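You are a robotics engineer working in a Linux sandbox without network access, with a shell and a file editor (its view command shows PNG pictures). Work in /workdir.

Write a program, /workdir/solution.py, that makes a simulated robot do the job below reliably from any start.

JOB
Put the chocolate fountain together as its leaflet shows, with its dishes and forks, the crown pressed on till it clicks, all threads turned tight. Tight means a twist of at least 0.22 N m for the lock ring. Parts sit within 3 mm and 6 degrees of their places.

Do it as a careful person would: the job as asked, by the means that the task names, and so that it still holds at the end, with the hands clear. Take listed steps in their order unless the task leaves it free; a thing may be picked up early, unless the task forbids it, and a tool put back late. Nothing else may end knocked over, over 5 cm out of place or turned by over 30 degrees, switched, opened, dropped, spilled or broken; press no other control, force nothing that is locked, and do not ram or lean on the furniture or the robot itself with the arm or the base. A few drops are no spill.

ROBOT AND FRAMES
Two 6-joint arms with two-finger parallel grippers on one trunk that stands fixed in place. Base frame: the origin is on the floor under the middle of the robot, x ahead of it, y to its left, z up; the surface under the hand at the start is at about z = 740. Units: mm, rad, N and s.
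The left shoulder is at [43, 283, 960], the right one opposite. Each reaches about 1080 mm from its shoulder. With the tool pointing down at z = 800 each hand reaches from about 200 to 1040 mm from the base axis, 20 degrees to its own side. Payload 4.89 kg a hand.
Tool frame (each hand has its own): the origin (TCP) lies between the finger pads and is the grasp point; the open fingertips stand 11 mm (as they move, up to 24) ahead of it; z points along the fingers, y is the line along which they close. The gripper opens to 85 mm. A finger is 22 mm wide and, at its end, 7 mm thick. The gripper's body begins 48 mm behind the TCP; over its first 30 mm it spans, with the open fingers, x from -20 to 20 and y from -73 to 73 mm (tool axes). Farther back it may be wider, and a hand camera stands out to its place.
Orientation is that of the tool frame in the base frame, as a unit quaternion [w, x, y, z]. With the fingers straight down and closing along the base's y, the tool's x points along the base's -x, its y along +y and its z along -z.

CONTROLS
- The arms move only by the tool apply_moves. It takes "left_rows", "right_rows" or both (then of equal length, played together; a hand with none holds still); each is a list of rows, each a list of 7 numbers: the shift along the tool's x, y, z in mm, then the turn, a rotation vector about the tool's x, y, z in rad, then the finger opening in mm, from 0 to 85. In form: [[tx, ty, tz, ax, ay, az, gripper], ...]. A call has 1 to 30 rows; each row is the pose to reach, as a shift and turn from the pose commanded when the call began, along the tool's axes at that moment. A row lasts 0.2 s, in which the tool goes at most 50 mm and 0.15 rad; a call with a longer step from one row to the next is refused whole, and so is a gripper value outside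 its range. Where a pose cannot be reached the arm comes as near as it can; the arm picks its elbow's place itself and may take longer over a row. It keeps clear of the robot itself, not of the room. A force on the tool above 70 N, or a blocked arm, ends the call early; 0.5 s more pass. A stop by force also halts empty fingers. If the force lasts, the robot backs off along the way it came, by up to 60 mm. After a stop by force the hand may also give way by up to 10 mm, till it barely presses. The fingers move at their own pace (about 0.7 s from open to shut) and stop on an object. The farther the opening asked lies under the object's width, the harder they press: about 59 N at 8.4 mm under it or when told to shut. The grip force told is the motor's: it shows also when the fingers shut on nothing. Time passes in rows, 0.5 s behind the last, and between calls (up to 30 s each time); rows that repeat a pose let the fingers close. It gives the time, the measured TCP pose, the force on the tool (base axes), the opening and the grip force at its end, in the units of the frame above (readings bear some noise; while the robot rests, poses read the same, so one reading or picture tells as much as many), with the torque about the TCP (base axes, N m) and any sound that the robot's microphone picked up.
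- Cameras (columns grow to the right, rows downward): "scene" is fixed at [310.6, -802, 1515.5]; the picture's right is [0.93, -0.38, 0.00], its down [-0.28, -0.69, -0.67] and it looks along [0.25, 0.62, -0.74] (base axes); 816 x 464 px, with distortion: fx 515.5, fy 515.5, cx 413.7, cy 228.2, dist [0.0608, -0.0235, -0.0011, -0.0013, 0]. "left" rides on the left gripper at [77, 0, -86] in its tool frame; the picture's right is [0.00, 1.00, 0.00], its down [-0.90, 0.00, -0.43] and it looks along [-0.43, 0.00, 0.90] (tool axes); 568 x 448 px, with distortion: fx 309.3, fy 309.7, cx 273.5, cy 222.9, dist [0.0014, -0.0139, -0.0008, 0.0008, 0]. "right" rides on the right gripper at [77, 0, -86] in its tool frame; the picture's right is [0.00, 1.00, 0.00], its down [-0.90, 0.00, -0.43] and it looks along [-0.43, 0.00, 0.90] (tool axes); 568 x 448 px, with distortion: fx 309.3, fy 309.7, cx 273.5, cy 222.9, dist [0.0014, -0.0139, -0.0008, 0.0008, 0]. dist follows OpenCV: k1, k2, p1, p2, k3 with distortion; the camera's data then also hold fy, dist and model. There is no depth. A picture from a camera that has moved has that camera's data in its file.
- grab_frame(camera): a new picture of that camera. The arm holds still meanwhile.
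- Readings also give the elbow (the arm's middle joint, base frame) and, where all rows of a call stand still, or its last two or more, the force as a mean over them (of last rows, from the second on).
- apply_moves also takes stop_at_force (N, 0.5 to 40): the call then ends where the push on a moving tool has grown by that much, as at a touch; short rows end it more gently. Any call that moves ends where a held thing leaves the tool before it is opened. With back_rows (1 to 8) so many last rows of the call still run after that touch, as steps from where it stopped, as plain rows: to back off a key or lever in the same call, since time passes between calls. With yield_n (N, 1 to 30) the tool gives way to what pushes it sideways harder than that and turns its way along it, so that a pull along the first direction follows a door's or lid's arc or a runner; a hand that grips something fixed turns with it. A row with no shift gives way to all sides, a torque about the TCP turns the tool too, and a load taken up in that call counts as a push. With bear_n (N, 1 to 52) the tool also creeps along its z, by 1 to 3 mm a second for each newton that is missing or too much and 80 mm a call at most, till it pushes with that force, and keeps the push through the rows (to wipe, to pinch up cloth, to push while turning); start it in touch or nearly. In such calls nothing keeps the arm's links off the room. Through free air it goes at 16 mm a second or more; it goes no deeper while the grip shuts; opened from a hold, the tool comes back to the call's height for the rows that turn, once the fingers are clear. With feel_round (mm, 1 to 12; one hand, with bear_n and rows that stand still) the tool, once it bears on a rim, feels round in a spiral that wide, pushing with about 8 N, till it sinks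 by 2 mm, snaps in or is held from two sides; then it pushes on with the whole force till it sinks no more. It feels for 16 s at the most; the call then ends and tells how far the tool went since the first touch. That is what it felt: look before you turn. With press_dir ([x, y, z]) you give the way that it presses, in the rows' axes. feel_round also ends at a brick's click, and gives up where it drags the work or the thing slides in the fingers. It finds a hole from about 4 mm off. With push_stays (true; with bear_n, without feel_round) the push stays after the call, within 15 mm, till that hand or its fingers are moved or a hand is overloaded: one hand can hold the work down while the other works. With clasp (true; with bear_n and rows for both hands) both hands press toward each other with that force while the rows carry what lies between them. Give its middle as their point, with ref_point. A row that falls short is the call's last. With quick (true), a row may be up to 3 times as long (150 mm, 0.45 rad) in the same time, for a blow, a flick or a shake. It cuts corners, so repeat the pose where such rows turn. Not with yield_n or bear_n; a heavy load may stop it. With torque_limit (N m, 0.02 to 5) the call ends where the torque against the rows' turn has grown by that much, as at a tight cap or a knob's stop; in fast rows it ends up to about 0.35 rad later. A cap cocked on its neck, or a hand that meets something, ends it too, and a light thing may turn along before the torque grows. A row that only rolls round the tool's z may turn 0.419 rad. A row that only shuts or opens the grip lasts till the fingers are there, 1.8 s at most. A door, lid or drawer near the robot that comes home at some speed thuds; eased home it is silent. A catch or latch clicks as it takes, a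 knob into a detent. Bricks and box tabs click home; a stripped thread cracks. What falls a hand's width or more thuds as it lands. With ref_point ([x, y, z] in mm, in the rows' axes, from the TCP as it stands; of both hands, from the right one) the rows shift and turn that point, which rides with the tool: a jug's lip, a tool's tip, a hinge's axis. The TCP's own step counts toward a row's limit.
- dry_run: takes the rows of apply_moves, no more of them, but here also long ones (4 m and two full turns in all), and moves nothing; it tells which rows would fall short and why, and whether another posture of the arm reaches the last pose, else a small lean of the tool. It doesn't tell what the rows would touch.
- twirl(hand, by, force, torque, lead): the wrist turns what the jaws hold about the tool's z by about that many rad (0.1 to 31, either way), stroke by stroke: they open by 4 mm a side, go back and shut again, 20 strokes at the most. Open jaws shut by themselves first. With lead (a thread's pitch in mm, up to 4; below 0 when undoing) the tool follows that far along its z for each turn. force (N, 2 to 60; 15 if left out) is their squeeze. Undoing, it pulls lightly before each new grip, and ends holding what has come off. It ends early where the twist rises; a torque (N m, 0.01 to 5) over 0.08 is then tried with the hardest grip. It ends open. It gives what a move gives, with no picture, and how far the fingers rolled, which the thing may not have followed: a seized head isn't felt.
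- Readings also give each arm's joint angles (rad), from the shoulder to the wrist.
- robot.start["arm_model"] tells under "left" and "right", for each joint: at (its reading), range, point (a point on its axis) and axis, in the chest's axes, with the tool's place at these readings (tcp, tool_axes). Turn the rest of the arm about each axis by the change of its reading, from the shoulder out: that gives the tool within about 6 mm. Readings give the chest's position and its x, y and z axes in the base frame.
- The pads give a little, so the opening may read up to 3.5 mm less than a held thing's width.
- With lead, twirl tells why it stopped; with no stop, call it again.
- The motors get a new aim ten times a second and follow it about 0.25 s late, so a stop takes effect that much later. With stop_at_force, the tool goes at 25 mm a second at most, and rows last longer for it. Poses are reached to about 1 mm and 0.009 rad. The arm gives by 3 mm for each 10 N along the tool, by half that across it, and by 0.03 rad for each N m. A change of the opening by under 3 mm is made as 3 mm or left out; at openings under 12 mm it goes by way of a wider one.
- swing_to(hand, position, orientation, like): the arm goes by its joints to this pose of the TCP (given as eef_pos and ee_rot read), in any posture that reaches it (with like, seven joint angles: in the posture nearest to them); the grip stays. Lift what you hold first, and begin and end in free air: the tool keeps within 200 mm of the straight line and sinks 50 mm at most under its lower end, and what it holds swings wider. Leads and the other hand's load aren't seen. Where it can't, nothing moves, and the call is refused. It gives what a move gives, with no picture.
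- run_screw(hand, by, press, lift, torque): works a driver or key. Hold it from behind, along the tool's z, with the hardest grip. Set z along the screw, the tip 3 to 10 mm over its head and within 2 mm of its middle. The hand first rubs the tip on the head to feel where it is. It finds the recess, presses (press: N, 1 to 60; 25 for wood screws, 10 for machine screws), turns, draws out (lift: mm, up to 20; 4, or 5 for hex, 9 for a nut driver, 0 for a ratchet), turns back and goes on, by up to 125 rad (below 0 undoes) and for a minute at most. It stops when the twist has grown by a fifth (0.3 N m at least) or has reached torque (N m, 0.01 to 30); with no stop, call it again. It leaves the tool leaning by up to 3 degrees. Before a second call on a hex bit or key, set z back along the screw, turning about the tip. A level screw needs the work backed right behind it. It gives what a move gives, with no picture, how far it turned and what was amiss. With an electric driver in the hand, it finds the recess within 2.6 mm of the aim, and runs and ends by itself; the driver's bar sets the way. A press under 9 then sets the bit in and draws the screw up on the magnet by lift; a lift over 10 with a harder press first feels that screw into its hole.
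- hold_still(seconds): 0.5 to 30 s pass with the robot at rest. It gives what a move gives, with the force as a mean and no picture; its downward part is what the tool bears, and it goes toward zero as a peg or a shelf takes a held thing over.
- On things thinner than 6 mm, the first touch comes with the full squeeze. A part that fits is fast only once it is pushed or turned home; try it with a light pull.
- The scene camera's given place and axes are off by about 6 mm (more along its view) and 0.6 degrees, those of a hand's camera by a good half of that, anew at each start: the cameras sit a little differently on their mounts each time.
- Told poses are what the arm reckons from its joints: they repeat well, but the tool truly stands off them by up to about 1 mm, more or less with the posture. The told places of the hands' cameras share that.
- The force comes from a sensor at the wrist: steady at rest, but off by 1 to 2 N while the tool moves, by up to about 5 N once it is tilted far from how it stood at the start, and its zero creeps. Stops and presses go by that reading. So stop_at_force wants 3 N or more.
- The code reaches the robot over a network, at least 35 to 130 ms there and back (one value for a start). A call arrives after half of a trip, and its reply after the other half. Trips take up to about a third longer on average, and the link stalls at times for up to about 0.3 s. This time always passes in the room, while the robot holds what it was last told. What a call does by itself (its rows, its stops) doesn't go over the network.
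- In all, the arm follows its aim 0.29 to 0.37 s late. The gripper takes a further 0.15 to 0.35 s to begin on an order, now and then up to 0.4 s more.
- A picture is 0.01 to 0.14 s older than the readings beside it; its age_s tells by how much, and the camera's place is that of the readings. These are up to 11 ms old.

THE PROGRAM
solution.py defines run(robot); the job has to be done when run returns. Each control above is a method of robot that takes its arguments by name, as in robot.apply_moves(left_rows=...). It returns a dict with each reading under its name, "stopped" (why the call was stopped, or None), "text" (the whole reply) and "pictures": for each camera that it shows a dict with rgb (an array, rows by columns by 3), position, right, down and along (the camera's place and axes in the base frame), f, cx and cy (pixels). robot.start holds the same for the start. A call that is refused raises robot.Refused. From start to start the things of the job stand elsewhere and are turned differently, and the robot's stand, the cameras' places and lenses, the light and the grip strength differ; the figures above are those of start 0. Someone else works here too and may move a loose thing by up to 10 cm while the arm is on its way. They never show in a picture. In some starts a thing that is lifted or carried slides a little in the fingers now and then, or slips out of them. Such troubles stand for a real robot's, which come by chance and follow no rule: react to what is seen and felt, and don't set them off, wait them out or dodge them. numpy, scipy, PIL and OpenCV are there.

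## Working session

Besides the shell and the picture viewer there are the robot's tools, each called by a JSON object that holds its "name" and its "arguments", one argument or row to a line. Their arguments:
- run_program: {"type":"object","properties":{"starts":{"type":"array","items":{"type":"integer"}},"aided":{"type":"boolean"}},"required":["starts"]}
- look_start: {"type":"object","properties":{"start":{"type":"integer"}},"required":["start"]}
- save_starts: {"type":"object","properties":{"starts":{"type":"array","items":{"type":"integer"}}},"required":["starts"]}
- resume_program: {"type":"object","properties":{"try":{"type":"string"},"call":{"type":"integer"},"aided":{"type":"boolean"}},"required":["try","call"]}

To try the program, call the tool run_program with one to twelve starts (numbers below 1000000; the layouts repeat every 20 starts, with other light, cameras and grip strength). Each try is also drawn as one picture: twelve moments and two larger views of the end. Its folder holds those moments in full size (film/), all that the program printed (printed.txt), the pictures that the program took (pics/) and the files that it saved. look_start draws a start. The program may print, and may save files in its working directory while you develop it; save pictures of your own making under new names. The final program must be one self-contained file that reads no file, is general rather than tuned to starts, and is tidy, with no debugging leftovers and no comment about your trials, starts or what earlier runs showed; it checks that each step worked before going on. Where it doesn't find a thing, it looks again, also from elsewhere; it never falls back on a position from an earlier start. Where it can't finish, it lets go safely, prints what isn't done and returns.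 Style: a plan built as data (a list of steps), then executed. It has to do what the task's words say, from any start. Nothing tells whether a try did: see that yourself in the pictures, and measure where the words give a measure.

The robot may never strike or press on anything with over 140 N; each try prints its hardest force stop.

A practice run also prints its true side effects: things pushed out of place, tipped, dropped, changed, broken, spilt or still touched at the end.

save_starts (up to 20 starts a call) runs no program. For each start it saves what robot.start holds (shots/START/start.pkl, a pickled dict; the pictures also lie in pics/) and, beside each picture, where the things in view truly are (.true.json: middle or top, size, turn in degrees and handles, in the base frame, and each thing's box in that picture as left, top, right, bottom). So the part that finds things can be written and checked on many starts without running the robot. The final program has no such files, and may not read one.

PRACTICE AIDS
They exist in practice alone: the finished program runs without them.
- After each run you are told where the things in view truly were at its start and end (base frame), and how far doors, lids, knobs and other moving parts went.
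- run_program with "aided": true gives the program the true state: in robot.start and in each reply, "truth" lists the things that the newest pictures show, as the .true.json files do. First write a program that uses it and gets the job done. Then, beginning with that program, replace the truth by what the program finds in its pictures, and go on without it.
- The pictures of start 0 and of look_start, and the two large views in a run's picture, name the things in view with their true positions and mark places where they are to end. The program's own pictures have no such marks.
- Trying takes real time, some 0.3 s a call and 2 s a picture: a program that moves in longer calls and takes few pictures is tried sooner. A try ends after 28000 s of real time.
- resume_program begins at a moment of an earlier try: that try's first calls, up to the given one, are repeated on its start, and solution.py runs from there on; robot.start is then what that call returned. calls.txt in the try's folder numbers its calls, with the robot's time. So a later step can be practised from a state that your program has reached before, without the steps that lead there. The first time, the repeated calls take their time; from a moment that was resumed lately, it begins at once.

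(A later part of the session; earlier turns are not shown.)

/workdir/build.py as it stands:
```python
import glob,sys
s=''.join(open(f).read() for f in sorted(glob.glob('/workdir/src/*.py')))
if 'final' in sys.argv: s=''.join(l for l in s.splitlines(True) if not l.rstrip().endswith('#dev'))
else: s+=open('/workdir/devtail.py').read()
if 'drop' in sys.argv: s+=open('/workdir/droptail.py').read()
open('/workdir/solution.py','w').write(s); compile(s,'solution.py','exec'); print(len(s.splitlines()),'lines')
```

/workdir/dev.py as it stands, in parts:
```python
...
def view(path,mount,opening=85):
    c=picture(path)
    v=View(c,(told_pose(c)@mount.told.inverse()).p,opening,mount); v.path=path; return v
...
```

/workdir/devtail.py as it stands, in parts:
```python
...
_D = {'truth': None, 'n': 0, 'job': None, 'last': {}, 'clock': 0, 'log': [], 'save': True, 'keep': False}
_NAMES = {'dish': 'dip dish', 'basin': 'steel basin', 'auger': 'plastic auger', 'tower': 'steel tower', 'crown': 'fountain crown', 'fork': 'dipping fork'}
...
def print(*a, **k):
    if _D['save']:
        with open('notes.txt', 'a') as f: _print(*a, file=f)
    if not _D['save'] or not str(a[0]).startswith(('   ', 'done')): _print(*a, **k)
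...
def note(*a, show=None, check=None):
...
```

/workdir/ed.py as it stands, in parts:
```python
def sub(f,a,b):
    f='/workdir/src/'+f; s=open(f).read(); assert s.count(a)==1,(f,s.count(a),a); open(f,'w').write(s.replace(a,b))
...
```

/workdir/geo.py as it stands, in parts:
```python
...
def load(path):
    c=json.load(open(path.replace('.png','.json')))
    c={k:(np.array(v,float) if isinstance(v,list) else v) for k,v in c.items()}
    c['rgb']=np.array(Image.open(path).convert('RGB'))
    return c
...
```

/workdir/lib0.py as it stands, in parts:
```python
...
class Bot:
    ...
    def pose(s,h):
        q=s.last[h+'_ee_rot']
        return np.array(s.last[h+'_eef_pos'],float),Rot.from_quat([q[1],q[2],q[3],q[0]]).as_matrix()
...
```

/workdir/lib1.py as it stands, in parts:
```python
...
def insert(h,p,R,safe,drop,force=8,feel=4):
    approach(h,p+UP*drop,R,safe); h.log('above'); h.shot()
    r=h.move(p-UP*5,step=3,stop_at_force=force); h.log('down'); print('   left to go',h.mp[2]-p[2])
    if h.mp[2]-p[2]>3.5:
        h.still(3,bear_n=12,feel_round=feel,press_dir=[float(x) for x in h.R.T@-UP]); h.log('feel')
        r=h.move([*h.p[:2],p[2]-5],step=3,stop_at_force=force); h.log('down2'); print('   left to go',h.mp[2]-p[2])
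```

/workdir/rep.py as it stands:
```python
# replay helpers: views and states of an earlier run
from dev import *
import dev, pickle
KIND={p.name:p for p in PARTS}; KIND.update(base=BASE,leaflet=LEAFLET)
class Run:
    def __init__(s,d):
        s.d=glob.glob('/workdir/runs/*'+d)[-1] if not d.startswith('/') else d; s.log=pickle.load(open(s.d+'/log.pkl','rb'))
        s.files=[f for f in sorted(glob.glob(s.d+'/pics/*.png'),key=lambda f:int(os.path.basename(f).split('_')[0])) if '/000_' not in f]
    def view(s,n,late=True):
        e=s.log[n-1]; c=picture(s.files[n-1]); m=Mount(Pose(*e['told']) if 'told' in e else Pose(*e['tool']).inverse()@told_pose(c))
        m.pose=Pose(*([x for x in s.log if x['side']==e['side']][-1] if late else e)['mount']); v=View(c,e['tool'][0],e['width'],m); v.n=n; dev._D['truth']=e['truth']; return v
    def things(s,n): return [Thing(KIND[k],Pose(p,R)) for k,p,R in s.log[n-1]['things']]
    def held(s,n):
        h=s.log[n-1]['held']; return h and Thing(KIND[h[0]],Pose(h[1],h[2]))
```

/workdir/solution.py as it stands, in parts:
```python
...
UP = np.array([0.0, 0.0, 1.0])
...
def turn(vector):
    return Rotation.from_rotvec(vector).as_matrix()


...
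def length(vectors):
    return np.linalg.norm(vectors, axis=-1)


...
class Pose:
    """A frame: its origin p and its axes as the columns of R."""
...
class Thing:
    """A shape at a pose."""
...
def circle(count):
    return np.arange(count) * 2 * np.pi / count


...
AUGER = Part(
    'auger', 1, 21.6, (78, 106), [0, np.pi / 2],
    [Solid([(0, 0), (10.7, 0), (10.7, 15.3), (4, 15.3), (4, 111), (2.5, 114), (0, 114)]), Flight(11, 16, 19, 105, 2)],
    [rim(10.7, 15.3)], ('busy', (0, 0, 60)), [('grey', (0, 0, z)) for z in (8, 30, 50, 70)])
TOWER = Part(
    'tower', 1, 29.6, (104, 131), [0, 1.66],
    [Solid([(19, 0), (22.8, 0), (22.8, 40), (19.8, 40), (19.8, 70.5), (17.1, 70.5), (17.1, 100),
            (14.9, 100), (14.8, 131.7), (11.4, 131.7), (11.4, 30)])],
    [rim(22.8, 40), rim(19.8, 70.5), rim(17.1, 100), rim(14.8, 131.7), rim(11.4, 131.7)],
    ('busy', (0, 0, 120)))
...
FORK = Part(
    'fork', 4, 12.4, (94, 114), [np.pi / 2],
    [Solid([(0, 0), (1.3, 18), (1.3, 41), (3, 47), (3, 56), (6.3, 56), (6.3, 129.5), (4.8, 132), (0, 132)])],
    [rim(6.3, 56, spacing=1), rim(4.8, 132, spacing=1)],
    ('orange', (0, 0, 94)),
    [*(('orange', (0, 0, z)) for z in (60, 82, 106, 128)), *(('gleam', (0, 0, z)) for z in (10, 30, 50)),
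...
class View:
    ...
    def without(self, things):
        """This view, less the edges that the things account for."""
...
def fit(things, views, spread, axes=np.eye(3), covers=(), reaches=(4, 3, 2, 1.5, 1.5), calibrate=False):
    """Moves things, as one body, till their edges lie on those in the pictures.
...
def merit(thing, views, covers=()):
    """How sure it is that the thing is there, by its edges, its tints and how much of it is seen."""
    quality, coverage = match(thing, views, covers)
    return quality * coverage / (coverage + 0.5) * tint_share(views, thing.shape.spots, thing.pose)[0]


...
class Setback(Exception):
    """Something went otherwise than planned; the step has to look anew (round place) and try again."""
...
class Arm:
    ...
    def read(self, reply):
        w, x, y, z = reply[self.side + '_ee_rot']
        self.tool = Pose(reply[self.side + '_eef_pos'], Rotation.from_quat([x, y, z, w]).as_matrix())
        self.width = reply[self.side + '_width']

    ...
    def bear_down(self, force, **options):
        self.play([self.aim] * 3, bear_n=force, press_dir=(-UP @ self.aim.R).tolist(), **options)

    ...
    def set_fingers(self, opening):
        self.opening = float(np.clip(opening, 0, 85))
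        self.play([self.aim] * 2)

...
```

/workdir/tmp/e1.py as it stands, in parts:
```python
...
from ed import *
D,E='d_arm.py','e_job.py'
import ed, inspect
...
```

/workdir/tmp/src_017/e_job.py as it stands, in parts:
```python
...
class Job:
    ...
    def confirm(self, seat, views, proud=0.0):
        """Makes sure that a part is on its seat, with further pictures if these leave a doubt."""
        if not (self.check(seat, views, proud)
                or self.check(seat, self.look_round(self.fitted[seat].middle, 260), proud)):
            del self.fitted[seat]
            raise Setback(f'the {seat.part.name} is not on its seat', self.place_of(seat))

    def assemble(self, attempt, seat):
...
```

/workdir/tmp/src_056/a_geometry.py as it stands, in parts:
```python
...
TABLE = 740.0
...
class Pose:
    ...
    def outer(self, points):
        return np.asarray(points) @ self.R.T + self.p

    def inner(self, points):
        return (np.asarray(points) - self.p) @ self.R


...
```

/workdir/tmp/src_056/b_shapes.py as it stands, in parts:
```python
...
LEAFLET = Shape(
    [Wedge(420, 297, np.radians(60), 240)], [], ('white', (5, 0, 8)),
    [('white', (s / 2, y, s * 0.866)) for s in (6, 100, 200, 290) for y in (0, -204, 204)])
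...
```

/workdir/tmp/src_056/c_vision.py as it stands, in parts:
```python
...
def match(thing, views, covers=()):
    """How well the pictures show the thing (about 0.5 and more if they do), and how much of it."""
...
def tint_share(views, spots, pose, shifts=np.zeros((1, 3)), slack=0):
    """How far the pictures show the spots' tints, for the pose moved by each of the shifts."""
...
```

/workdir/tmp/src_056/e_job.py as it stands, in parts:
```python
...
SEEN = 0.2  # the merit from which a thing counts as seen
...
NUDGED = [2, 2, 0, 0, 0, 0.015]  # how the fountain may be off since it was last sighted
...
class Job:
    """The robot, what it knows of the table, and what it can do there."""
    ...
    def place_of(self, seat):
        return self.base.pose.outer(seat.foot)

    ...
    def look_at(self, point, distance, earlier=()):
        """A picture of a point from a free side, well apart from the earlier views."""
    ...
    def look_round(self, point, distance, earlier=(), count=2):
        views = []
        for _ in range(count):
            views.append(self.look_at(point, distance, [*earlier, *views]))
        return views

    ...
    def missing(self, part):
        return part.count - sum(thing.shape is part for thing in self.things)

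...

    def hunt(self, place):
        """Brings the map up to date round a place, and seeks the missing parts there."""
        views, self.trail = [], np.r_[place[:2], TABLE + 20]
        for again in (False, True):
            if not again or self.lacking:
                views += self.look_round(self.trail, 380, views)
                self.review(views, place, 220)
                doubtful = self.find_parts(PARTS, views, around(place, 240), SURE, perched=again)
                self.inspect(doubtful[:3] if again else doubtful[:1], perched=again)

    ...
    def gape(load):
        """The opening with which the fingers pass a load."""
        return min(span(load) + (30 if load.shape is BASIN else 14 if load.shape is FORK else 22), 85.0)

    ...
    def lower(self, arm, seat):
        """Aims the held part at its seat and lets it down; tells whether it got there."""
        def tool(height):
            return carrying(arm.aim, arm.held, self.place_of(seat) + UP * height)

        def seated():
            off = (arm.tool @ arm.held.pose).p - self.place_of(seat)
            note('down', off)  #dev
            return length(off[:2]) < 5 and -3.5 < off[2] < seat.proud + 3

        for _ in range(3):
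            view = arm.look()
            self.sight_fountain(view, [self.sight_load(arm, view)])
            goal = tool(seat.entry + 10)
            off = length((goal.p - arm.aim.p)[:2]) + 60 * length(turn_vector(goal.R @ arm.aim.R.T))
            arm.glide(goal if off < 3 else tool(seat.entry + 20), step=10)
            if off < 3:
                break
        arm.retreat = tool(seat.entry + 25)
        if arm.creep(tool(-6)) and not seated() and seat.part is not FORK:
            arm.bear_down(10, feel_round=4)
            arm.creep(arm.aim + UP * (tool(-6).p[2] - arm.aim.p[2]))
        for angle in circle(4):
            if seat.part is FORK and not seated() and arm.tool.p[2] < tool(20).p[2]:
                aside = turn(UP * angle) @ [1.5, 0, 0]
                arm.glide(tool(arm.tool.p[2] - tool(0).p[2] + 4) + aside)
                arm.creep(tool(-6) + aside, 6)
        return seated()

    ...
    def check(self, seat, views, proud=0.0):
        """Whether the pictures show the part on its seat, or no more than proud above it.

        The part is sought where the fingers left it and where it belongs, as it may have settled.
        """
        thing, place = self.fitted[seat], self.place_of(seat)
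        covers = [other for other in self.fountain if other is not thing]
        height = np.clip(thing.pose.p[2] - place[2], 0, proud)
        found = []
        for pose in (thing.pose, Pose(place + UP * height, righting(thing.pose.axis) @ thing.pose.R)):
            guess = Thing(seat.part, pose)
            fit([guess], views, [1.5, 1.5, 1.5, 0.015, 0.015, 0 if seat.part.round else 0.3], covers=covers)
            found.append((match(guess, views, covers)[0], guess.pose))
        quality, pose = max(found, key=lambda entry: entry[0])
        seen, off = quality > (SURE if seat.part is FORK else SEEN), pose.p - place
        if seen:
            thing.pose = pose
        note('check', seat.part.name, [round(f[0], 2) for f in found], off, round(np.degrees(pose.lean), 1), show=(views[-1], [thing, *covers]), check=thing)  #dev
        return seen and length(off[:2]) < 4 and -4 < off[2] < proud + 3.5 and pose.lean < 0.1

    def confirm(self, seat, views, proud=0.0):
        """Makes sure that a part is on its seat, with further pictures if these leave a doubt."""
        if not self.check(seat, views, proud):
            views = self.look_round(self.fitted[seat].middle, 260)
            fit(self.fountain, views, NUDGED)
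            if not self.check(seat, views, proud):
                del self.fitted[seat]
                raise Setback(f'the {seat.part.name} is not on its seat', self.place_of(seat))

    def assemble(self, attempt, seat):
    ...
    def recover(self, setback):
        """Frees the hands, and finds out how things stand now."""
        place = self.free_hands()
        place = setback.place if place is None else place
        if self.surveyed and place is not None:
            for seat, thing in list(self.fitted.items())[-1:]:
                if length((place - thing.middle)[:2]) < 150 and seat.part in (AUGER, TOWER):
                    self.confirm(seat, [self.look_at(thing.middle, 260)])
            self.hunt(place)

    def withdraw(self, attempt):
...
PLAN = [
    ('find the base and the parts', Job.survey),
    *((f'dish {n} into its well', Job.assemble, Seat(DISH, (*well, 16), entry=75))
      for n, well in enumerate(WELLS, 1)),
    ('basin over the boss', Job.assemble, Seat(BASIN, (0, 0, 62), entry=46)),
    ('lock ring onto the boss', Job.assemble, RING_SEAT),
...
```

```bash
cd /workdir && python3 - <<'E'
import pickle,numpy as np
np.set_printoptions(precision=2,suppress=True,linewidth=200)
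rows=pickle.load(open('tmp/recl.pkl','rb'))
for x in rows:
    if x[1]==5: print(x[0],np.array(x[5][0]),np.array(x[5][1]))
E
sed -n '/^LARGE_TIER/,/^CROWN/p' src/b_shapes.py
```

```text
053_start414 [0.27 0.4  0.99] [0.12 0.19 0.79]
053_start419 [0.27 0.42 0.97] [0.09 0.15 0.76]
054_start420 [0.29 0.44 0.97] [0.1  0.17 0.76]
054_start421 [0.29 0.43 0.97] [0.12 0.19 0.76]
054_start422 [0.3  0.46 0.97] [0.13 0.22 0.78]
054_start423 [0.29 0.44 0.99] [0.07 0.12 0.58]
054_start424 [0.29 0.44 0.99] [0.14 0.23 0.79]
054_start425 [0.32 0.48 0.98] [0.15 0.24 0.77]
054_start426 [0.31 0.47 0.97] [0.13 0.21 0.78]
054_start427 [0. 0. 0.] [0. 0. 0.]
054_start427 [0.29 0.44 1.  ] [0.05 0.08 0.7 ]
054_start428 [0.31 0.48 0.97] [0.11 0.18 0.76]
054_start429 [0.29 0.44 0.97] [0.33 0.54 0.77]
054_start434 [0.28 0.43 0.97] [0.14 0.23 0.79]
054_start439 [0.28 0.43 0.97] [0.11 0.18 0.75]
055_start427 [0. 0. 0.] [0. 0. 0.]
055_start427 [0.3  0.45 1.  ] [0.04 0.08 0.71]
055_start428 [0.32 0.49 0.97] [0.13 0.21 0.75]
055_start430 [0.31 0.46 0.97] [0.21 0.34 0.77]
055_start431 [0.29 0.44 0.98] [0.13 0.21 0.78]
055_start432 [0.31 0.46 0.97] [0.32 0.53 0.76]
055_start433 [0.32 0.48 0.98] [0.3  0.5  0.77]
055_start435 [0.28 0.43 0.98] [0.16 0.26 0.79]
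055_start436 [0.3  0.45 0.97] [0.16 0.26 0.77]
055_start437 [0.31 0.46 0.98] [0.13 0.21 0.79]
055_start438 [0.31 0.47 0.97] [0.14 0.22 0.8 ]
058_start450 [0.32 0.49 0.97] [0.15 0.25 0.79]
LARGE_TIER = tier('large tier', [(56.9, 0), (50, 8.5), (40, 17), (30, 21.5), (23.7, 22)], 19.9, [0])
MEDIUM_TIER = tier('medium tier', [(46.9, 0), (41, 7.5), (33, 15), (25, 19.5), (21.1, 20)], 17.2, [0])
SMALL_TIER = tier('small tier', [(37, 0), (33, 6.5), (27, 13.5), (21.5, 17.5), (18.8, 18)], 14.9, [0, 2.12, np.pi])
CROWN = Part(
```

```bash
cd /workdir && cat droptail.py; cat ed.py; grep -l "slipped" runs/*/printed.txt runs/*/notes.txt 2>/dev/null | wc -l; grep -h -A1 "left the tool" runs/0[3-5]*/notes.txt | cut -c1-200 | head -30
```

```text
# ======== test harness: lets parts go in mid-carry
_travel = Job.travel
_DROP = {'done': set(), 'rng': None}
_CHANCE = {'dish': 0.0, 'basin': 0.0, 'lock ring': 0.0, 'auger': 1, 'tower': 1, 'large tier': 0.0, 'medium tier': 0.0, 'small tier': 0.0, 'crown': 1, 'fork': 0.0}
def _drop_travel(self, arm, goal):
    if _DROP['rng'] is None: _DROP['rng'] = np.random.default_rng(int(abs(self.robot.start['left_eef_pos'][0] * 1000 + self.robot.start['right_eef_pos'][1] * 10)))
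    rng = _DROP['rng']
    key = arm.held and (arm.held.shape.name, len(self.fitted))
    if key and key not in _DROP['done']:
        _DROP['done'].add(key)
        if rng.random() < _CHANCE[key[0]]:
            for other in self.arms:
                if other is not arm: self.park(other, other.home)
            poses = find_way(arm, goal, self.obstacles(arm))
            k = int(rng.random() * _SHARE * len(poses)); batch = poses[:k + 5][:30]; k = min(k, len(batch) - 1)
            while len(batch) < k + 5: batch.append(batch[-1])
            steps = [arm.aim.inverse() @ pose for pose in batch]
            rows = [[*step.p, *turn_vector(step.R), arm.opening if i < k else arm.held.shape.width + 10] for i, step in enumerate(steps)]
            reply = self.robot.apply_moves(**{arm.side + '_rows': np.array(rows[:30]).tolist()}); arm.follow(reply, None)
            print('    DROP', key[0], 'row', k, 'of', len(poses), 'at', batch[min(k + 2, len(batch) - 1)].p, 'from', arm.held.source.middle, 'base', self.base.pose.p)
            held, arm.held = arm.held, None
            arm.play([arm.aim] * 5); arm.held = held
            _DROP['watch'] = key[0]
            raise Setback(f'the {key[0]} slipped out of the fingers', arm.tool.p)
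    _travel(self, arm, goal)
Job.travel = _drop_travel
_SHARE = 0.12
_shot = shot
def shot(arm, view, reply):
    _shot(arm, view, reply)
    if _DROP.get('watch'):
        L = [(t['centre'], t['tilt']) for t in _D['truth'] or [] if t['name'] == _NAMES.get(_DROP['watch'], _DROP['watch'])]
        if L: print('    LANDED', _DROP['watch'], L, '#%d' % view.n); _DROP['watch'] = None
def sub(f,a,b):
    f='/workdir/src/'+f; s=open(f).read(); assert s.count(a)==1,(f,s.count(a),a); open(f,'w').write(s.replace(a,b))
def between(f,a,z,b):
    "replace from a up to (not including) z"
    f='/workdir/src/'+f; s=open(f).read(); assert s.count(a)==1,(f,s.count(a),a); i=s.index(a); j=s.index(z,i+1) if z else len(s); open(f,'w').write(s[:i]+b+s[j:])
103
    said t=524 [ 456.8    8.8 1010.5] w 35.1 F [-0.9, 0.3, -0.2] ['stopped in row 4 (right hand): the held thing left the tool; the commanded pose is now the measured one']
done: crown pressed till it clicks
--
    said t=573 [ 592.1   63.1 1008.1] w 34.5 F [-0.5, -0.7, -0.2] ['stopped in row 4 (right hand): the held thing left the tool; the commanded pose is now the measured one']
done: crown pressed till it clicks
--
    said t=511 [ 807.2 -438.3  824.5] w 28.3 F [-0.9, 0.2, -1.7] ['stopped in row 4 (right hand): the held thing left the tool; the commanded pose is now the measured one']
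  the small tier slipped out of the fingers
--
    said t=592 [ 733.1  -81.4 1011.9] w 34.1 F [-1.0, -0.1, -1.0] ['stopped in row 4 (right hand): the held thing left the tool; the commanded pose is now the measured one']
done: crown pressed till it clicks
--
    said t=460 [ 803.9 -409.7  825.9] w 33.2 F [-0.5, 0.0, 1.2] ['stopped in row 4 (right hand): the held thing left the tool; the commanded pose is now the measured one']
  the medium tier slipped out of the fingers
--
    said t=522 [ 832.8   -3.5 1020. ] w 26.4 F [0.8, 0.7, 0.0] ['heard: thud', 'stopped in row 8 (right hand): the held thing left the tool; the commanded pose is now the measured one']
  the small tier slipped out of the fingers
--
    said t=604 [ 482.8   76.1 1004.4] w 34.0 F [0.5, -0.6, -0.9] ['stopped in row 4 (right hand): the held thing left the tool; the commanded pose is now the measured one']
done: crown pressed till it clicks
--
    said t=573 [ 592.6   63.6 1008.9] w 34.1 F [-0.8, -0.2, 0.1] ['stopped in row 4 (right hand): the held thing left the tool; the commanded pose is now the measured one']
done: crown pressed till it clicks
--
    said t=622 [ 793.6 -341.7  800.1] w 27.9 F [-0.2, 0.4, -0.2] ['stopped in row 10 (right hand): the held thing left the tool; the commanded pose is now the measured one']
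  the small tier slipped out of the fingers
--
    said t=188 [ 532.2 -238.4  869.6] w 44.4 F [0.1, -0.4, -0.4] ['stopped in row 7 (right hand): the held thing left the tool; the commanded pose is now the measured one']
  the dish slipped out of the fingers
--
```

```bash
cd /workdir && python3 - <<'E'
from ed import *
f='e_job.py'
sub(f,'''        for again in (False, True):
            if not again or self.lacking:
                views += self.look_round(self.trail, 380, views)
''','''        for again in (False, True):
            if again:
                self.reclaim()
            if not again or self.lacking:
                views += self.look_round(self.trail, 380, views)
''')
sub(f,'''    def hunt(self, place):
''','''    def reclaim(self):
        """Looks whether a missing part sits on its seat after all, as one may that slipped right over it."""
        for seat in self.begun:
            if seat not in self.fitted and self.missing(seat.part):
                views = self.look_round(self.place_of(seat) + UP * seat.part.height / 2, 260)
                fit(self.fountain, views, NUDGED)
                bare = [view.without(self.fountain) for view in views]
                guesses = [Thing(seat.part, Pose(self.place_of(seat) + UP * seat.proud, turn(UP * spin)))
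                           for spin in circle(1 if seat.part.round else 8)]
                for guess in guesses:
                    fit([guess], views, [1.5, 1.5, 1.5, 0, 0, 0], covers=self.fountain)
                scores = [merit(guess, bare, self.fountain) for guess in guesses]
                note('reclaim', seat.part.name, np.round(scores, 2).tolist(), show=(views[-1], [guesses[np.argmax(scores)], *self.fountain]))  #dev
                self.fitted[seat] = guesses[np.argmax(scores)]
                if max(scores) < SEEN or not self.check(seat, views, seat.proud):
                    del self.fitted[seat]

    def hunt(self, place):
''')
sub(f,'''        def seated():
''','''        def go_on():
            arm.creep(arm.aim + UP * (tool(-6).p[2] - arm.aim.p[2]))

        def seated():
''')
sub(f,'''            arm.bear_down(10, feel_round=4)
            arm.creep(arm.aim + UP * (tool(-6).p[2] - arm.aim.p[2]))
''','''            go_on()  # a part that only grazed its seat's mouth slides in now; feeling round would drag the base
            if not seated():
                arm.bear_down(10, feel_round=4)
                go_on()
''')
sub(f,'''        The part is sought where the fingers left it and where it belongs, as it may have settled.
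        """
        thing, place = self.fitted[seat], self.place_of(seat)
        covers = [other for other in self.fountain if other is not thing]
''','''        The rest of the fountain is fitted on its own, as the part may have nudged it. The part is
        sought where the fingers left it and where it belongs, as it may have settled.
        """
        thing = self.fitted[seat]
        covers = [other for other in self.fountain if other is not thing]
        fit(covers, views, NUDGED, covers=[thing])
        place = self.place_of(seat)
''')
sub(f,'''        if not self.check(seat, views, proud):
            views = self.look_round(self.fitted[seat].middle, 260)
            fit(self.fountain, views, NUDGED)
            if not self.check(seat, views, proud):
                del self.fitted[seat]
                raise Setback(f'the {seat.part.name} is not on its seat', self.place_of(seat))
''','''        if not (self.check(seat, views, proud)
                or self.check(seat, self.look_round(self.fitted[seat].middle, 260), proud)):
            del self.fitted[seat]
            raise Setback(f'the {seat.part.name} is not on its seat', self.place_of(seat))
''')
sub(f,'''        if self.surveyed and place is not None:
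            for seat, thing in list(self.fitted.items())[-1:]:
                if length((place - thing.middle)[:2]) < 150 and seat.part in (AUGER, TOWER):
                    self.confirm(seat, [self.look_at(thing.middle, 260)])
            self.hunt(place)
''','''        if self.surveyed and place is not None:
            self.hunt(place)
            for seat, thing in list(self.fitted.items())[-1:]:
                if length((place - thing.middle)[:2]) < 150 and seat.part in (AUGER, TOWER):
                    self.confirm(seat, [self.look_at(thing.middle, 260)])
''')
E
cat > seattail.py <<'E'


# ======== test harness: lets parts go right over their seats
_lower = Job.lower
_LET = {'done': set(), 'rng': None}
def _drop_lower(self, arm, seat):
    if _LET['rng'] is None: _LET['rng'] = np.random.default_rng(int(abs(self.robot.start['left_eef_pos'][0] * 1000 + self.robot.start['right_eef_pos'][1] * 10)))
    if seat in _LET['done'] or _LET['rng'].random() > (0.3 if seat.part is FORK else 0.6):
        _LET['done'].add(seat); return _lower(self, arm, seat)
    _LET['done'].add(seat)
    creep = arm.creep
    def dropping(goal, force=8):
        arm.creep = creep
        h = _LET['rng'].uniform(0.15, 0.9) * seat.entry
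        creep(goal + UP * (6 + h))
        held, arm.held = arm.held, None; arm.set_fingers(self.gape(held))
        print('    DROP', held.shape.name, 'from', round(h), 'over its seat')
        _LET['watch'] = held.shape.name
        raise Setback(f'the {held.shape.name} was let go by the harness', (held.source.middle + 2 * arm.tool.p) / 3)
    arm.creep = dropping
    try: return _lower(self, arm, seat)
    finally: arm.creep = creep
Job.lower = _drop_lower
_shot = shot
def shot(arm, view, reply):
    _shot(arm, view, reply)
    if _LET.get('watch'):
        L = [(t['centre'], t['tilt']) for t in _D['truth'] or [] if t['name'] == _NAMES.get(_LET['watch'], _LET['watch'])]
        if L: print('    LANDED', _LET['watch'], L, '#%d' % view.n); _LET['watch'] = None
E
python3 - <<'E'
s=open('/workdir/build.py').read()
if 'seattail' not in s:
    s=s.replace("open('/workdir/solution.py','w')","if 'seat' in sys.argv: s+=open('/workdir/seattail.py').read()\nopen('/workdir/solution.py','w')")
    open('/workdir/build.py','w').write(s)
E
python3 build.py seat
```

```text
1966 lines
```

{"name": "run_program", "arguments": {
  "starts": [450,440,443,446],
  "aided": true
}}

```text
start 450: the program ran to its end; ended at 1139 s after 254 calls; force stops 0; side effects: none; picture: runs/059_start450/film.png
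truly, at the start (base frame, mm): fountain base middle [566.0, -103.0, 794.0], turned -89.0 degrees; dip dish middle [348.0, -206.0, 757.0], turned 18.0 degrees; dip dish middle [603.0, -481.0, 757.0], turned 175.0 degrees; steel basin middle [548.0, 113.0, 756.0], turned -87.0 degrees; plastic auger middle [671.0, 47.0, 797.0], turned -91.0 degrees; steel tower middle [724.0, -111.0, 806.0], turned -103.0 degrees; large tier middle [811.0, 108.0, 757.0], turned -21.0 degrees; medium tier middle [706.0, -317.0, 756.0], turned -81.0 degrees; small tier middle [708.0, -472.0, 755.0], turned -94.0 degrees; dipping fork middle [398.0, -343.0, 746.0], turned 165.0 degrees; dipping fork middle [504.0, -389.0, 746.0], turned 169.0 degrees; dipping fork middle [565.0, -365.0, 746.0], turned 179.0 degrees; dipping fork middle [612.0, -308.0, 746.0], turned -166.0 degrees; lock ring middle [498.0, -567.0, 747.0], turned 166.0 degrees; fountain crown middle [689.0, -608.0, 752.0], turned -41.0 degrees; fountain leaflet middle [896.0, -214.0, 873.0], turned -89.0 degrees
truly, at the end (base frame, mm): fountain base middle [566.0, -103.0, 794.0], turned -89.0 degrees; dip dish middle [501.0, -188.0, 773.0], turned 48.0 degrees; dip dish middle [497.0, -23.0, 773.0], turned 170.0 degrees; steel basin middle [567.0, -104.0, 818.0], turned -90.0 degrees; plastic auger middle [567.0, -104.0, 891.0], turned -92.0 degrees; steel tower middle [724.0, -111.0, 806.0], turned -103.0 degrees; large tier middle [811.0, 108.0, 757.0], turned -21.0 degrees; medium tier middle [706.0, -317.0, 756.0], turned -81.0 degrees; small tier middle [708.0, -472.0, 755.0], turned -94.0 degrees; dipping fork middle [398.0, -343.0, 746.0], turned 165.0 degrees; dipping fork middle [504.0, -389.0, 746.0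], turned 169.0 degrees; dipping fork middle [565.0, -365.0, 746.0], turned 179.0 degrees; dipping fork middle [612.0, -308.0, 746.0], turned -166.0 degrees; lock ring middle [566.0, -103.0, 812.0], turned 160.0 degrees; fountain crown middle [689.0, -608.0, 752.0], turned -41.0 degrees
  the dish was let go by the harness
  the dish was let go by the harness
  the basin was let go by the harness
  the lock ring was let go by the harness
  the auger was let go by the harness
Stopped: the auger is nowhere to be seen. Not done: auger onto the drive pin; tower over the auger; large tier onto the tower; medium tier onto the tower; small tier onto the tower; crown onto the tower; crown pressed till it clicks; fork 1 into its holder; fork 2 into its holder; fork 3 into its holder; fork 4 into its holder; all looked over

start 440: the program ran to its end; ended at 1306 s after 398 calls; force stops 0; side effects: none; picture: runs/059_start440/film.png
truly, at the start (base frame, mm): fountain base middle [692.0, -38.0, 794.0], turned -91.0 degrees; dip dish middle [480.0, -485.0, 757.0], turned 146.0 degrees; dip dish middle [726.0, -498.0, 757.0], turned -70.0 degrees; steel basin middle [527.0, 193.0, 756.0], turned 168.0 degrees; plastic auger middle [839.0, -20.0, 797.0], turned -87.0 degrees; steel tower middle [925.0, 140.0, 806.0], turned -6.0 degrees; large tier middle [771.0, 222.0, 757.0], turned -125.0 degrees; medium tier middle [817.0, -230.0, 756.0], turned -99.0 degrees; small tier middle [794.0, -342.0, 755.0], turned -80.0 degrees; dipping fork middle [543.0, -260.0, 746.0], turned 162.0 degrees; dipping fork middle [618.0, -311.0, 746.0], turned -165.0 degrees; dipping fork middle [679.0, -242.0, 746.0], turned 180.0 degrees; dipping fork middle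 [721.0, -263.0, 746.0], turned -176.0 degrees; lock ring middle [414.0, -137.0, 747.0], turned -124.0 degrees; fountain crown middle [841.0, -463.0, 752.0], turned 30.0 degrees; short red candle middle [646.0, 366.0, 771.0], turned -90.0 degrees
truly, at the end (base frame, mm): fountain base middle [692.0, -38.0, 794.0], turned -91.0 degrees; dip dish middle [626.0, 47.0, 773.0], turned 127.0 degrees; dip dish middle [622.0, -119.0, 773.0], turned -21.0 degrees; steel basin middle [691.0, -38.0, 818.0], turned 149.0 degrees; steel tower middle [691.0, -38.0, 885.0], turned 6.0 degrees; large tier middle [692.0, -38.0, 858.0], turned -123.0 degrees; medium tier middle [691.0, -37.0, 889.0], turned -91.0 degrees; small tier middle [691.0, -38.0, 918.0], turned -76.0 degrees; dipping fork middle [732.0, 55.0, 834.0], turned -35.0 degrees; dipping fork middle [774.0, 54.0, 834.0], turned -32.0 degrees; dipping fork middle [727.0, -133.0, 834.0], turned 34.0 degrees; dipping fork middle [769.0, -134.0, 834.0], turned 16.0 degrees; lock ring middle [692.0, -38.0, 812.0], turned -131.0 degrees; fountain crown middle [691.0, -38.0, 953.0], turned 32.0 degrees
  the dish was let go by the harness
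  the dish was let go by the harness
  the basin was let go by the harness
  the lock ring was let go by the harness
  the auger was let go by the harness
  the tower was let go by the harness
  the medium tier is not where it was
  the medium tier was let go by the harness
  the small tier was let go by the harness
  the crown was let go by the harness
  the fork was let go by the harness
  the fork was let go by the harness

start 443: the program ran to its end; ended at 1148 s after 251 calls; force stops 0; side effects: none; picture: runs/059_start443/film.png
truly, at the start (base frame, mm): fountain base middle [662.0, -27.0, 794.0], turned 2.0 degrees; dip dish middle [583.0, -481.0, 757.0], turned 47.0 degrees; dip dish middle [758.0, -403.0, 757.0], turned -176.0 degrees; steel basin middle [586.0, 196.0, 756.0], turned -66.0 degrees; plastic auger middle [891.0, 101.0, 797.0], turned -85.0 degrees; steel tower middle [857.0, -36.0, 806.0], turned -149.0 degrees; large tier middle [884.0, 229.0, 757.0], turned 171.0 degrees; medium tier middle [869.0, -181.0, 756.0], turned -90.0 degrees; small tier middle [855.0, -342.0, 755.0], turned -173.0 degrees; dipping fork middle [619.0, -285.0, 746.0], turned -180.0 degrees; dipping fork middle [684.0, -278.0, 746.0], turned -173.0 degrees; dipping fork middle [728.0, -252.0, 746.0], turned -178.0 degrees; dipping fork middle [777.0, -251.0, 746.0], turned 173.0 degrees; lock ring middle [501.0, -232.0, 747.0], turned 170.0 degrees; fountain crown middle [896.0, -452.0, 752.0], turned -154.0 degrees; candle cup middle [628.0, 333.0, 753.0], turned 0.0 degrees
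truly, at the end (base frame, mm): fountain base middle [662.0, -27.0, 794.0], turned 2.0 degrees; dip dish middle [747.0, -92.0, 773.0], turned 2.0 degrees; dip dish middle [581.0, -97.0, 773.0], turned -136.0 degrees; steel basin middle [662.0, -26.0, 818.0], turned -60.0 degrees; plastic auger middle [662.0, -26.0, 891.0], turned -90.0 degrees; steel tower middle [857.0, -36.0, 806.0], turned -149.0 degrees; large tier middle [884.0, 229.0, 757.0], turned 171.0 degrees; medium tier middle [869.0, -181.0, 756.0], turned -90.0 degrees; small tier middle [855.0, -342.0, 755.0], turned -173.0 degrees; dipping fork middle [619.0, -285.0, 746.0], turned -180.0 degrees; dipping fork middle [684.0, -278.0, 746.0], turned -173.0 degrees; dipping fork middle [728.0, -252.0, 746.0], turned -178.0 degrees; dipping fork middle [777.0, -251.0, 746.0], turned 173.0 degrees; lock ring middle [662.0, -27.0, 812.0], turned 130.0 degrees; fountain crown middle [896.0, -452.0, 752.0], turned -154.0 degrees
  the dish was let go by the harness
  the lock ring was let go by the harness
  the auger was let go by the harness
Stopped: the auger is nowhere to be seen. Not done: auger onto the drive pin; tower over the auger; large tier onto the tower; medium tier onto the tower; small tier onto the tower; crown onto the tower; crown pressed till it clicks; fork 1 into its holder; fork 2 into its holder; fork 3 into its holder; fork 4 into its holder; all looked over

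start 446: the program ran to its end; ended at 940 s after 311 calls; force stops 0; side effects: none; picture: runs/059_start446/film.png
truly, at the start (base frame, mm): fountain base middle [645.0, -91.0, 794.0], turned -91.0 degrees; dip dish middle [381.0, -376.0, 757.0], turned 56.0 degrees; dip dish middle [376.0, -199.0, 757.0], turned 176.0 degrees; plastic auger middle [813.0, 93.0, 797.0], turned -103.0 degrees; steel tower middle [742.0, 98.0, 806.0], turned 88.0 degrees; large tier middle [861.0, 209.0, 757.0], turned -101.0 degrees; medium tier middle [759.0, -378.0, 756.0], turned 27.0 degrees; small tier middle [877.0, -534.0, 755.0], turned -82.0 degrees; dipping fork middle [464.0, -225.0, 746.0], turned -158.0 degrees; dipping fork middle [530.0, -345.0, 746.0], turned 172.0 degrees; dipping fork middle [603.0, -339.0, 746.0], turned -150.0 degrees; dipping fork middle [669.0, -300.0, 746.0], turned -175.0 degrees; lock ring middle [529.0, -569.0, 747.0], turned 94.0 degrees; fountain crown middle [662.0, -502.0, 752.0], turned 67.0 degrees; short red candle middle [596.0, 316.0, 771.0], turned -90.0 degrees; short red candle middle [596.0, 362.0, 771.0], turned -90.0 degrees
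truly, at the end (base frame, mm): fountain base middle [645.0, -91.0, 794.0], turned -91.0 degrees; dip dish middle [576.0, -173.0, 773.0], turned 104.0 degrees; dip dish middle [579.0, -7.0, 773.0], turned 127.0 degrees; steel basin middle [645.0, -91.0, 818.0], turned 30.0 degrees; plastic auger middle [646.0, -91.0, 891.0], turned -103.0 degrees; steel tower middle [645.0, -92.0, 885.0], turned 89.0 degrees; large tier middle [645.0, -91.0, 858.0], turned -110.0 degrees; medium tier middle [645.0, -91.0, 889.0], turned 42.0 degrees; small tier middle [646.0, -91.0, 918.0], turned -83.0 degrees; dipping fork middle [727.0, 1.0, 834.0], turned -24.0 degrees; dipping fork middle [685.0, 2.0, 834.0], turned -24.0 degrees; dipping fork middle [681.0, -186.0, 834.0], turned 34.0 degrees; dipping fork middle [723.0, -187.0, 834.0], turned 19.0 degrees; lock ring middle [645.0, -91.0, 812.0], turned 94.0 degrees; fountain crown middle [645.0, -92.0, 953.0], turned 67.0 degrees
  the dish was let go by the harness
  the dish was let go by the harness
  the basin was let go by the harness
  the large tier was let go by the harness
  the crown was let go by the harness
  the fork was let go by the harness
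```

```bash
cd /workdir; cp tmp/solution_final_056.py solution.py; for s in 450 443 440 446; do echo == $s; grep -E "DROP|LANDED|reclaim|found .*|inspect|Stopped" runs/059_start$s/notes.txt | sed -n '15,$p' | cut -c1-190; done
```

```text
== 450
    DROP dish from 52 over its seat
    LANDED dish [([348.0, -206.0, 757.0], 0), ([497.0, -23.0, 773.0], 0)] #20
    reclaim dish [0.45] #23
    DROP dish from 17 over its seat
    LANDED dish [([501.0, -188.0, 773.0], 0), ([497.0, -23.0, 773.0], 0)] #27
    reclaim dish [0.46] #30
    DROP basin from 17 over its seat
    LANDED basin [([567.0, -104.0, 818.0], 0)] #35
    reclaim basin [0.24] #38
    DROP lock ring from 37 over its seat
    LANDED lock ring [([566.0, -103.0, 818.0], 0)] #42
    reclaim lock ring [0.27] #45
    DROP auger from 4 over its seat
    LANDED auger [([567.0, -104.0, 891.0], 0)] #51
    reclaim auger [0.14, 0.1, 0.09, 0.08, 0.14, 0.16, 0.16, 0.15] #54
    inspect auger [ 566.5 -103.8  890.8] 0.0
    inspect auger [932.2  20.4 751. ] 1.57
    inspect auger [ 797.8 -138.7  751. ] 1.57
    inspect auger [934.7 350.8 751. ] 1.57
Stopped: the auger is nowhere to be seen. Not done: auger onto the drive pin; tower over the auger; large tier onto the tower; medium tier onto the tower; small tier onto the tower; crown on
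== 443
    found auger 0.27 [890.7 101.4 797. ] 0.0 | err [-0.3  0.4  0. ] tilt 0 0.0
    DROP dish from 61 over its seat
    LANDED dish [([583.0, -481.0, 757.0], 0), ([581.0, -97.0, 773.0], 0)] #23
    reclaim dish [0.45] #26
    DROP lock ring from 33 over its seat
    LANDED lock ring [([662.0, -27.0, 818.0], 0)] #39
    reclaim lock ring [0.24] #42
    DROP auger from 5 over its seat
    LANDED auger [([662.0, -26.0, 891.0], 0)] #48
    reclaim auger [0.15, 0.08, 0.08, 0.09, 0.11, 0.16, 0.17, 0.17] #51
    inspect auger [662.1 -26.4 889.3] 0.01
    inspect auger [951.7 151.1 818.7] 0.33
    inspect auger [936.8  35.8 751. ] 1.57
    inspect auger [891.1 482.7 797. ] 0.0
Stopped: the auger is nowhere to be seen. Not done: auger onto the drive pin; tower over the auger; large tier onto the tower; medium tier onto the tower; small tier onto the tower; crown on
== 440
    DROP dish from 66 over its seat
    LANDED dish [([626.0, 48.0, 773.0], 0), ([726.0, -498.0, 757.0], 0)] #20
    reclaim dish [0.43] #23
    DROP dish from 66 over its seat
    LANDED dish [([626.0, 48.0, 773.0], 0), ([622.0, -119.0, 773.0], 0)] #27
    reclaim dish [0.46] #30
    DROP basin from 33 over its seat
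    LANDED basin [([691.0, -38.0, 818.0], 0)] #35
    reclaim basin [0.25] #38
    DROP lock ring from 32 over its seat
    LANDED lock ring [([691.0, -38.0, 832.0], 10)] #42
    reclaim lock ring [0.07] #45
    inspect lock ring [690.8 -38.  831.5] 0.17
    found lock ring 0.3 [690.7 -37.7 831.9] 0.15 | err [-0.3  0.3 -0.1] tilt 10 8.9
    DROP auger from 10 over its seat
    LANDED auger [([692.0, -38.0, 891.0], 0)] #60
    inspect auger [ 766.6 -225.4  751. ] 1.57
    reclaim auger [0.18, 0.05, 0.05, 0.06, 0.16, 0.19, 0.22, 0.2] #66
    DROP tower from 97 over its seat
    LANDED tower [([692.0, -38.0, 885.0], 0)] #71
    reclaim tower [0.25] #74
    found medium tier 0.4 [ 835.4 -205.7  756. ] 0.0 | err [-0.6  0.3  0. ] tilt 0 0.0
    DROP medium tier from 68 over its seat
    LANDED medium tier [([691.0, -38.0, 889.0], 0)] #86
    reclaim medium tier [0.23] #89
    DROP small tier from 18 over its seat
    LANDED small tier [([691.0, -38.0, 918.0], 0)] #93
    reclaim small tier [0.21] #96
    DROP crown from 10 over its seat
    LANDED crown [([692.0, -38.0, 955.0], 0)] #100
    reclaim crown [0.26] #103
    DROP fork from 33 over its seat
    LANDED fork [([732.0, 55.0, 834.0], 0), ([774.0, 54.0, 834.0], 0), ([679.0, -242.0, 746.0], 90), ([769.0, -134.0, 834.0], 0)] #116
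    reclaim fork [0.28] #119
    DROP fork from 28 over its seat
    LANDED fork [([732.0, 55.0, 834.0], 0), ([774.0, 54.0, 834.0], 0), ([727.0, -133.0, 834.0], 0), ([769.0, -134.0, 834.0], 0)] #123
    inspect fork [811.5  87.9 746.3] 1.57
    reclaim fork [0.22] #129
== 446
    DROP dish from 63 over its seat
    LANDED dish [([381.0, -376.0, 757.0], 0), ([579.0, -7.0, 773.0], 0)] #20
    inspect dish [ 717.4 -225.4  768. ] 1.57
    reclaim dish [0.46] #26
    DROP dish from 32 over its seat
    LANDED dish [([576.0, -173.0, 773.0], 0), ([579.0, -7.0, 773.0], 0)] #30
    reclaim dish [0.46] #33
    DROP basin from 19 over its seat
    LANDED basin [([645.0, -90.0, 818.0], 0)] #38
    reclaim basin [0.3] #41
    DROP large tier from 88 over its seat
    LANDED large tier [([646.0, -91.0, 858.0], 0)] #59
    reclaim large tier [0.36] #62
    DROP crown from 8 over its seat
    LANDED crown [([645.0, -91.0, 955.0], 0)] #74
    reclaim crown [0.31] #77
    DROP fork from 15 over its seat
    LANDED fork [([727.0, 1.0, 834.0], 0), ([685.0, 2.0, 834.0], 0), ([681.0, -186.0, 834.0], 0), ([723.0, -187.0, 834.0], 0)] #94
    reclaim fork [0.21] #97
```

```bash
cd /workdir && cat > tmp/recl2.py <<'E'
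import sys,re; sys.path.insert(0,'/workdir')
from rep import *
from multiprocessing import Pool
SEATS=[s[2] for s in PLAN if s[1] is Job.assemble]
def score(s,base,F,views):
    bare=[v.without(F) for v in views]; best=[]
    for spin in circle(1 if s.part.round else 8):
        t=Thing(s.part,Pose(base.pose.outer(s.foot)+UP*s.proud,turn(UP*spin))); fit([t],views,[1.5,1.5,1.5,0,0,0],covers=F)
        best.append((merit(t,bare,F),match(t,bare,F)[0]*tint_share(views,t.shape.spots,t.pose)[0],match(t,views,F)[0]))
    return max(best)
def fountain(R,n):
    T=R.things(n); base=T[0]
    return base,[t for t in T[1:] if t.shape is not LEAFLET and (np.abs(base.pose.inner(t.middle)[:2])<[120,105]).all() and t.pose.p[2]>TABLE+8]
def one(d):
    out=[]; R=Run(d)
    for l in open(d+'/notes.txt'):
        m=re.match(r'    reclaim (.*?) \[.*#(\d+)',l)
        if m:
            n=int(m.group(2)); views=[R.view(n-1),R.view(n)]; base,F=fountain(R,n); k=len(F)
            if k+1<len(SEATS):
                F=[base]+F+[Thing(SEATS[k].part,Pose(base.pose.outer(SEATS[k].foot)))]
                out.append(('two',k+1,score(SEATS[k+1],base,F,views)))
        m=re.match(r'    check (.*?) \[.*#(\d+)',l)
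        if m and '059_' not in d:
            n=int(m.group(2)); base,F=fountain(R,n); k=len(F)
            if 0<k<len(SEATS) and SEATS[k-1].part.name==m.group(1): out.append(('one',k,score(SEATS[k],base,[base]+F,[R.view(n)])))
    return out
if __name__=='__main__':
    with Pool(2) as p: rows=sum(p.map(one,sorted(glob.glob('/workdir/runs/059_*')+glob.glob('/workdir/runs/055_*')+glob.glob('/workdir/runs/054_start429'))),[])
    for kind in ('two','one'):
        for k,s in enumerate(SEATS):
            a=np.array([x[2] for x in rows if x[:2]==(kind,k)])
            if len(a): print(kind,'%-12s n=%d false: merit max %.2f, bare quality*tint max %.2f, plain quality max %.2f'%(s.part.name,len(a),*a.max(0)))
E
OMP_NUM_THREADS=1 OPENBLAS_NUM_THREADS=1 timeout 570 python3 tmp/recl2.py
```

```text
two dish         n=4 false: merit max 0.07, bare quality*tint max 0.09, plain quality max 0.10
two basin        n=3 false: merit max 0.06, bare quality*tint max 0.08, plain quality max 0.16
two lock ring    n=3 false: merit max 0.01, bare quality*tint max 0.01, plain quality max 0.26
two auger        n=3 false: merit max 0.03, bare quality*tint max 0.03, plain quality max 0.03
two tower        n=3 false: merit max 0.01, bare quality*tint max 0.02, plain quality max 0.03
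two large tier   n=1 false: merit max 0.01, bare quality*tint max 0.02, plain quality max 0.07
two medium tier  n=1 false: merit max 0.02, bare quality*tint max 0.03, plain quality max 0.03
two small tier   n=1 false: merit max 0.00, bare quality*tint max 0.00, plain quality max 0.01
two crown        n=1 false: merit max -0.00, bare quality*tint max -0.00, plain quality max 0.02
two fork         n=2 false: merit max 0.01, bare quality*tint max 0.01, plain quality max 0.02
two fork         n=1 false: merit max 0.02, bare quality*tint max 0.02, plain quality max 0.08
one dish         n=11 false: merit max 0.02, bare quality*tint max 0.03, plain quality max 0.23
one basin        n=11 false: merit max 0.05, bare quality*tint max 0.10, plain quality max 0.18
one lock ring    n=11 false: merit max 0.01, bare quality*tint max 0.02, plain quality max 0.20
one auger        n=22 false: merit max 0.03, bare quality*tint max 0.05, plain quality max 0.05
one tower        n=11 false: merit max 0.03, bare quality*tint max 0.04, plain quality max 0.07
one large tier   n=12 false: merit max 0.06, bare quality*tint max 0.10, plain quality max 0.26
one medium tier  n=11 false: merit max 0.01, bare quality*tint max 0.02, plain quality max 0.10
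one small tier   n=11 false: merit max 0.03, bare quality*tint max 0.05, plain quality max 0.07
one crown        n=11 false: merit max 0.00, bare quality*tint max 0.00, plain quality max 0.21
one fork         n=11 false: merit max 0.04, bare quality*tint max 0.11, plain quality max 0.23
one fork         n=11 false: merit max 0.03, bare quality*tint max 0.05, plain quality max 0.10
one fork         n=11 false: merit max 0.05, bare quality*tint max 0.10, plain quality max 0.27
one fork         n=11 false: merit max 0.03, bare quality*tint max 0.05, plain quality max 0.08
```

```bash
cd /workdir && python3 - <<'E'
from ed import *
sub('e_job.py','if max(scores) < SEEN or not','if max(scores) < 0.6 * SEEN or not')
E
python3 build.py seat
```

```text
1966 lines
```

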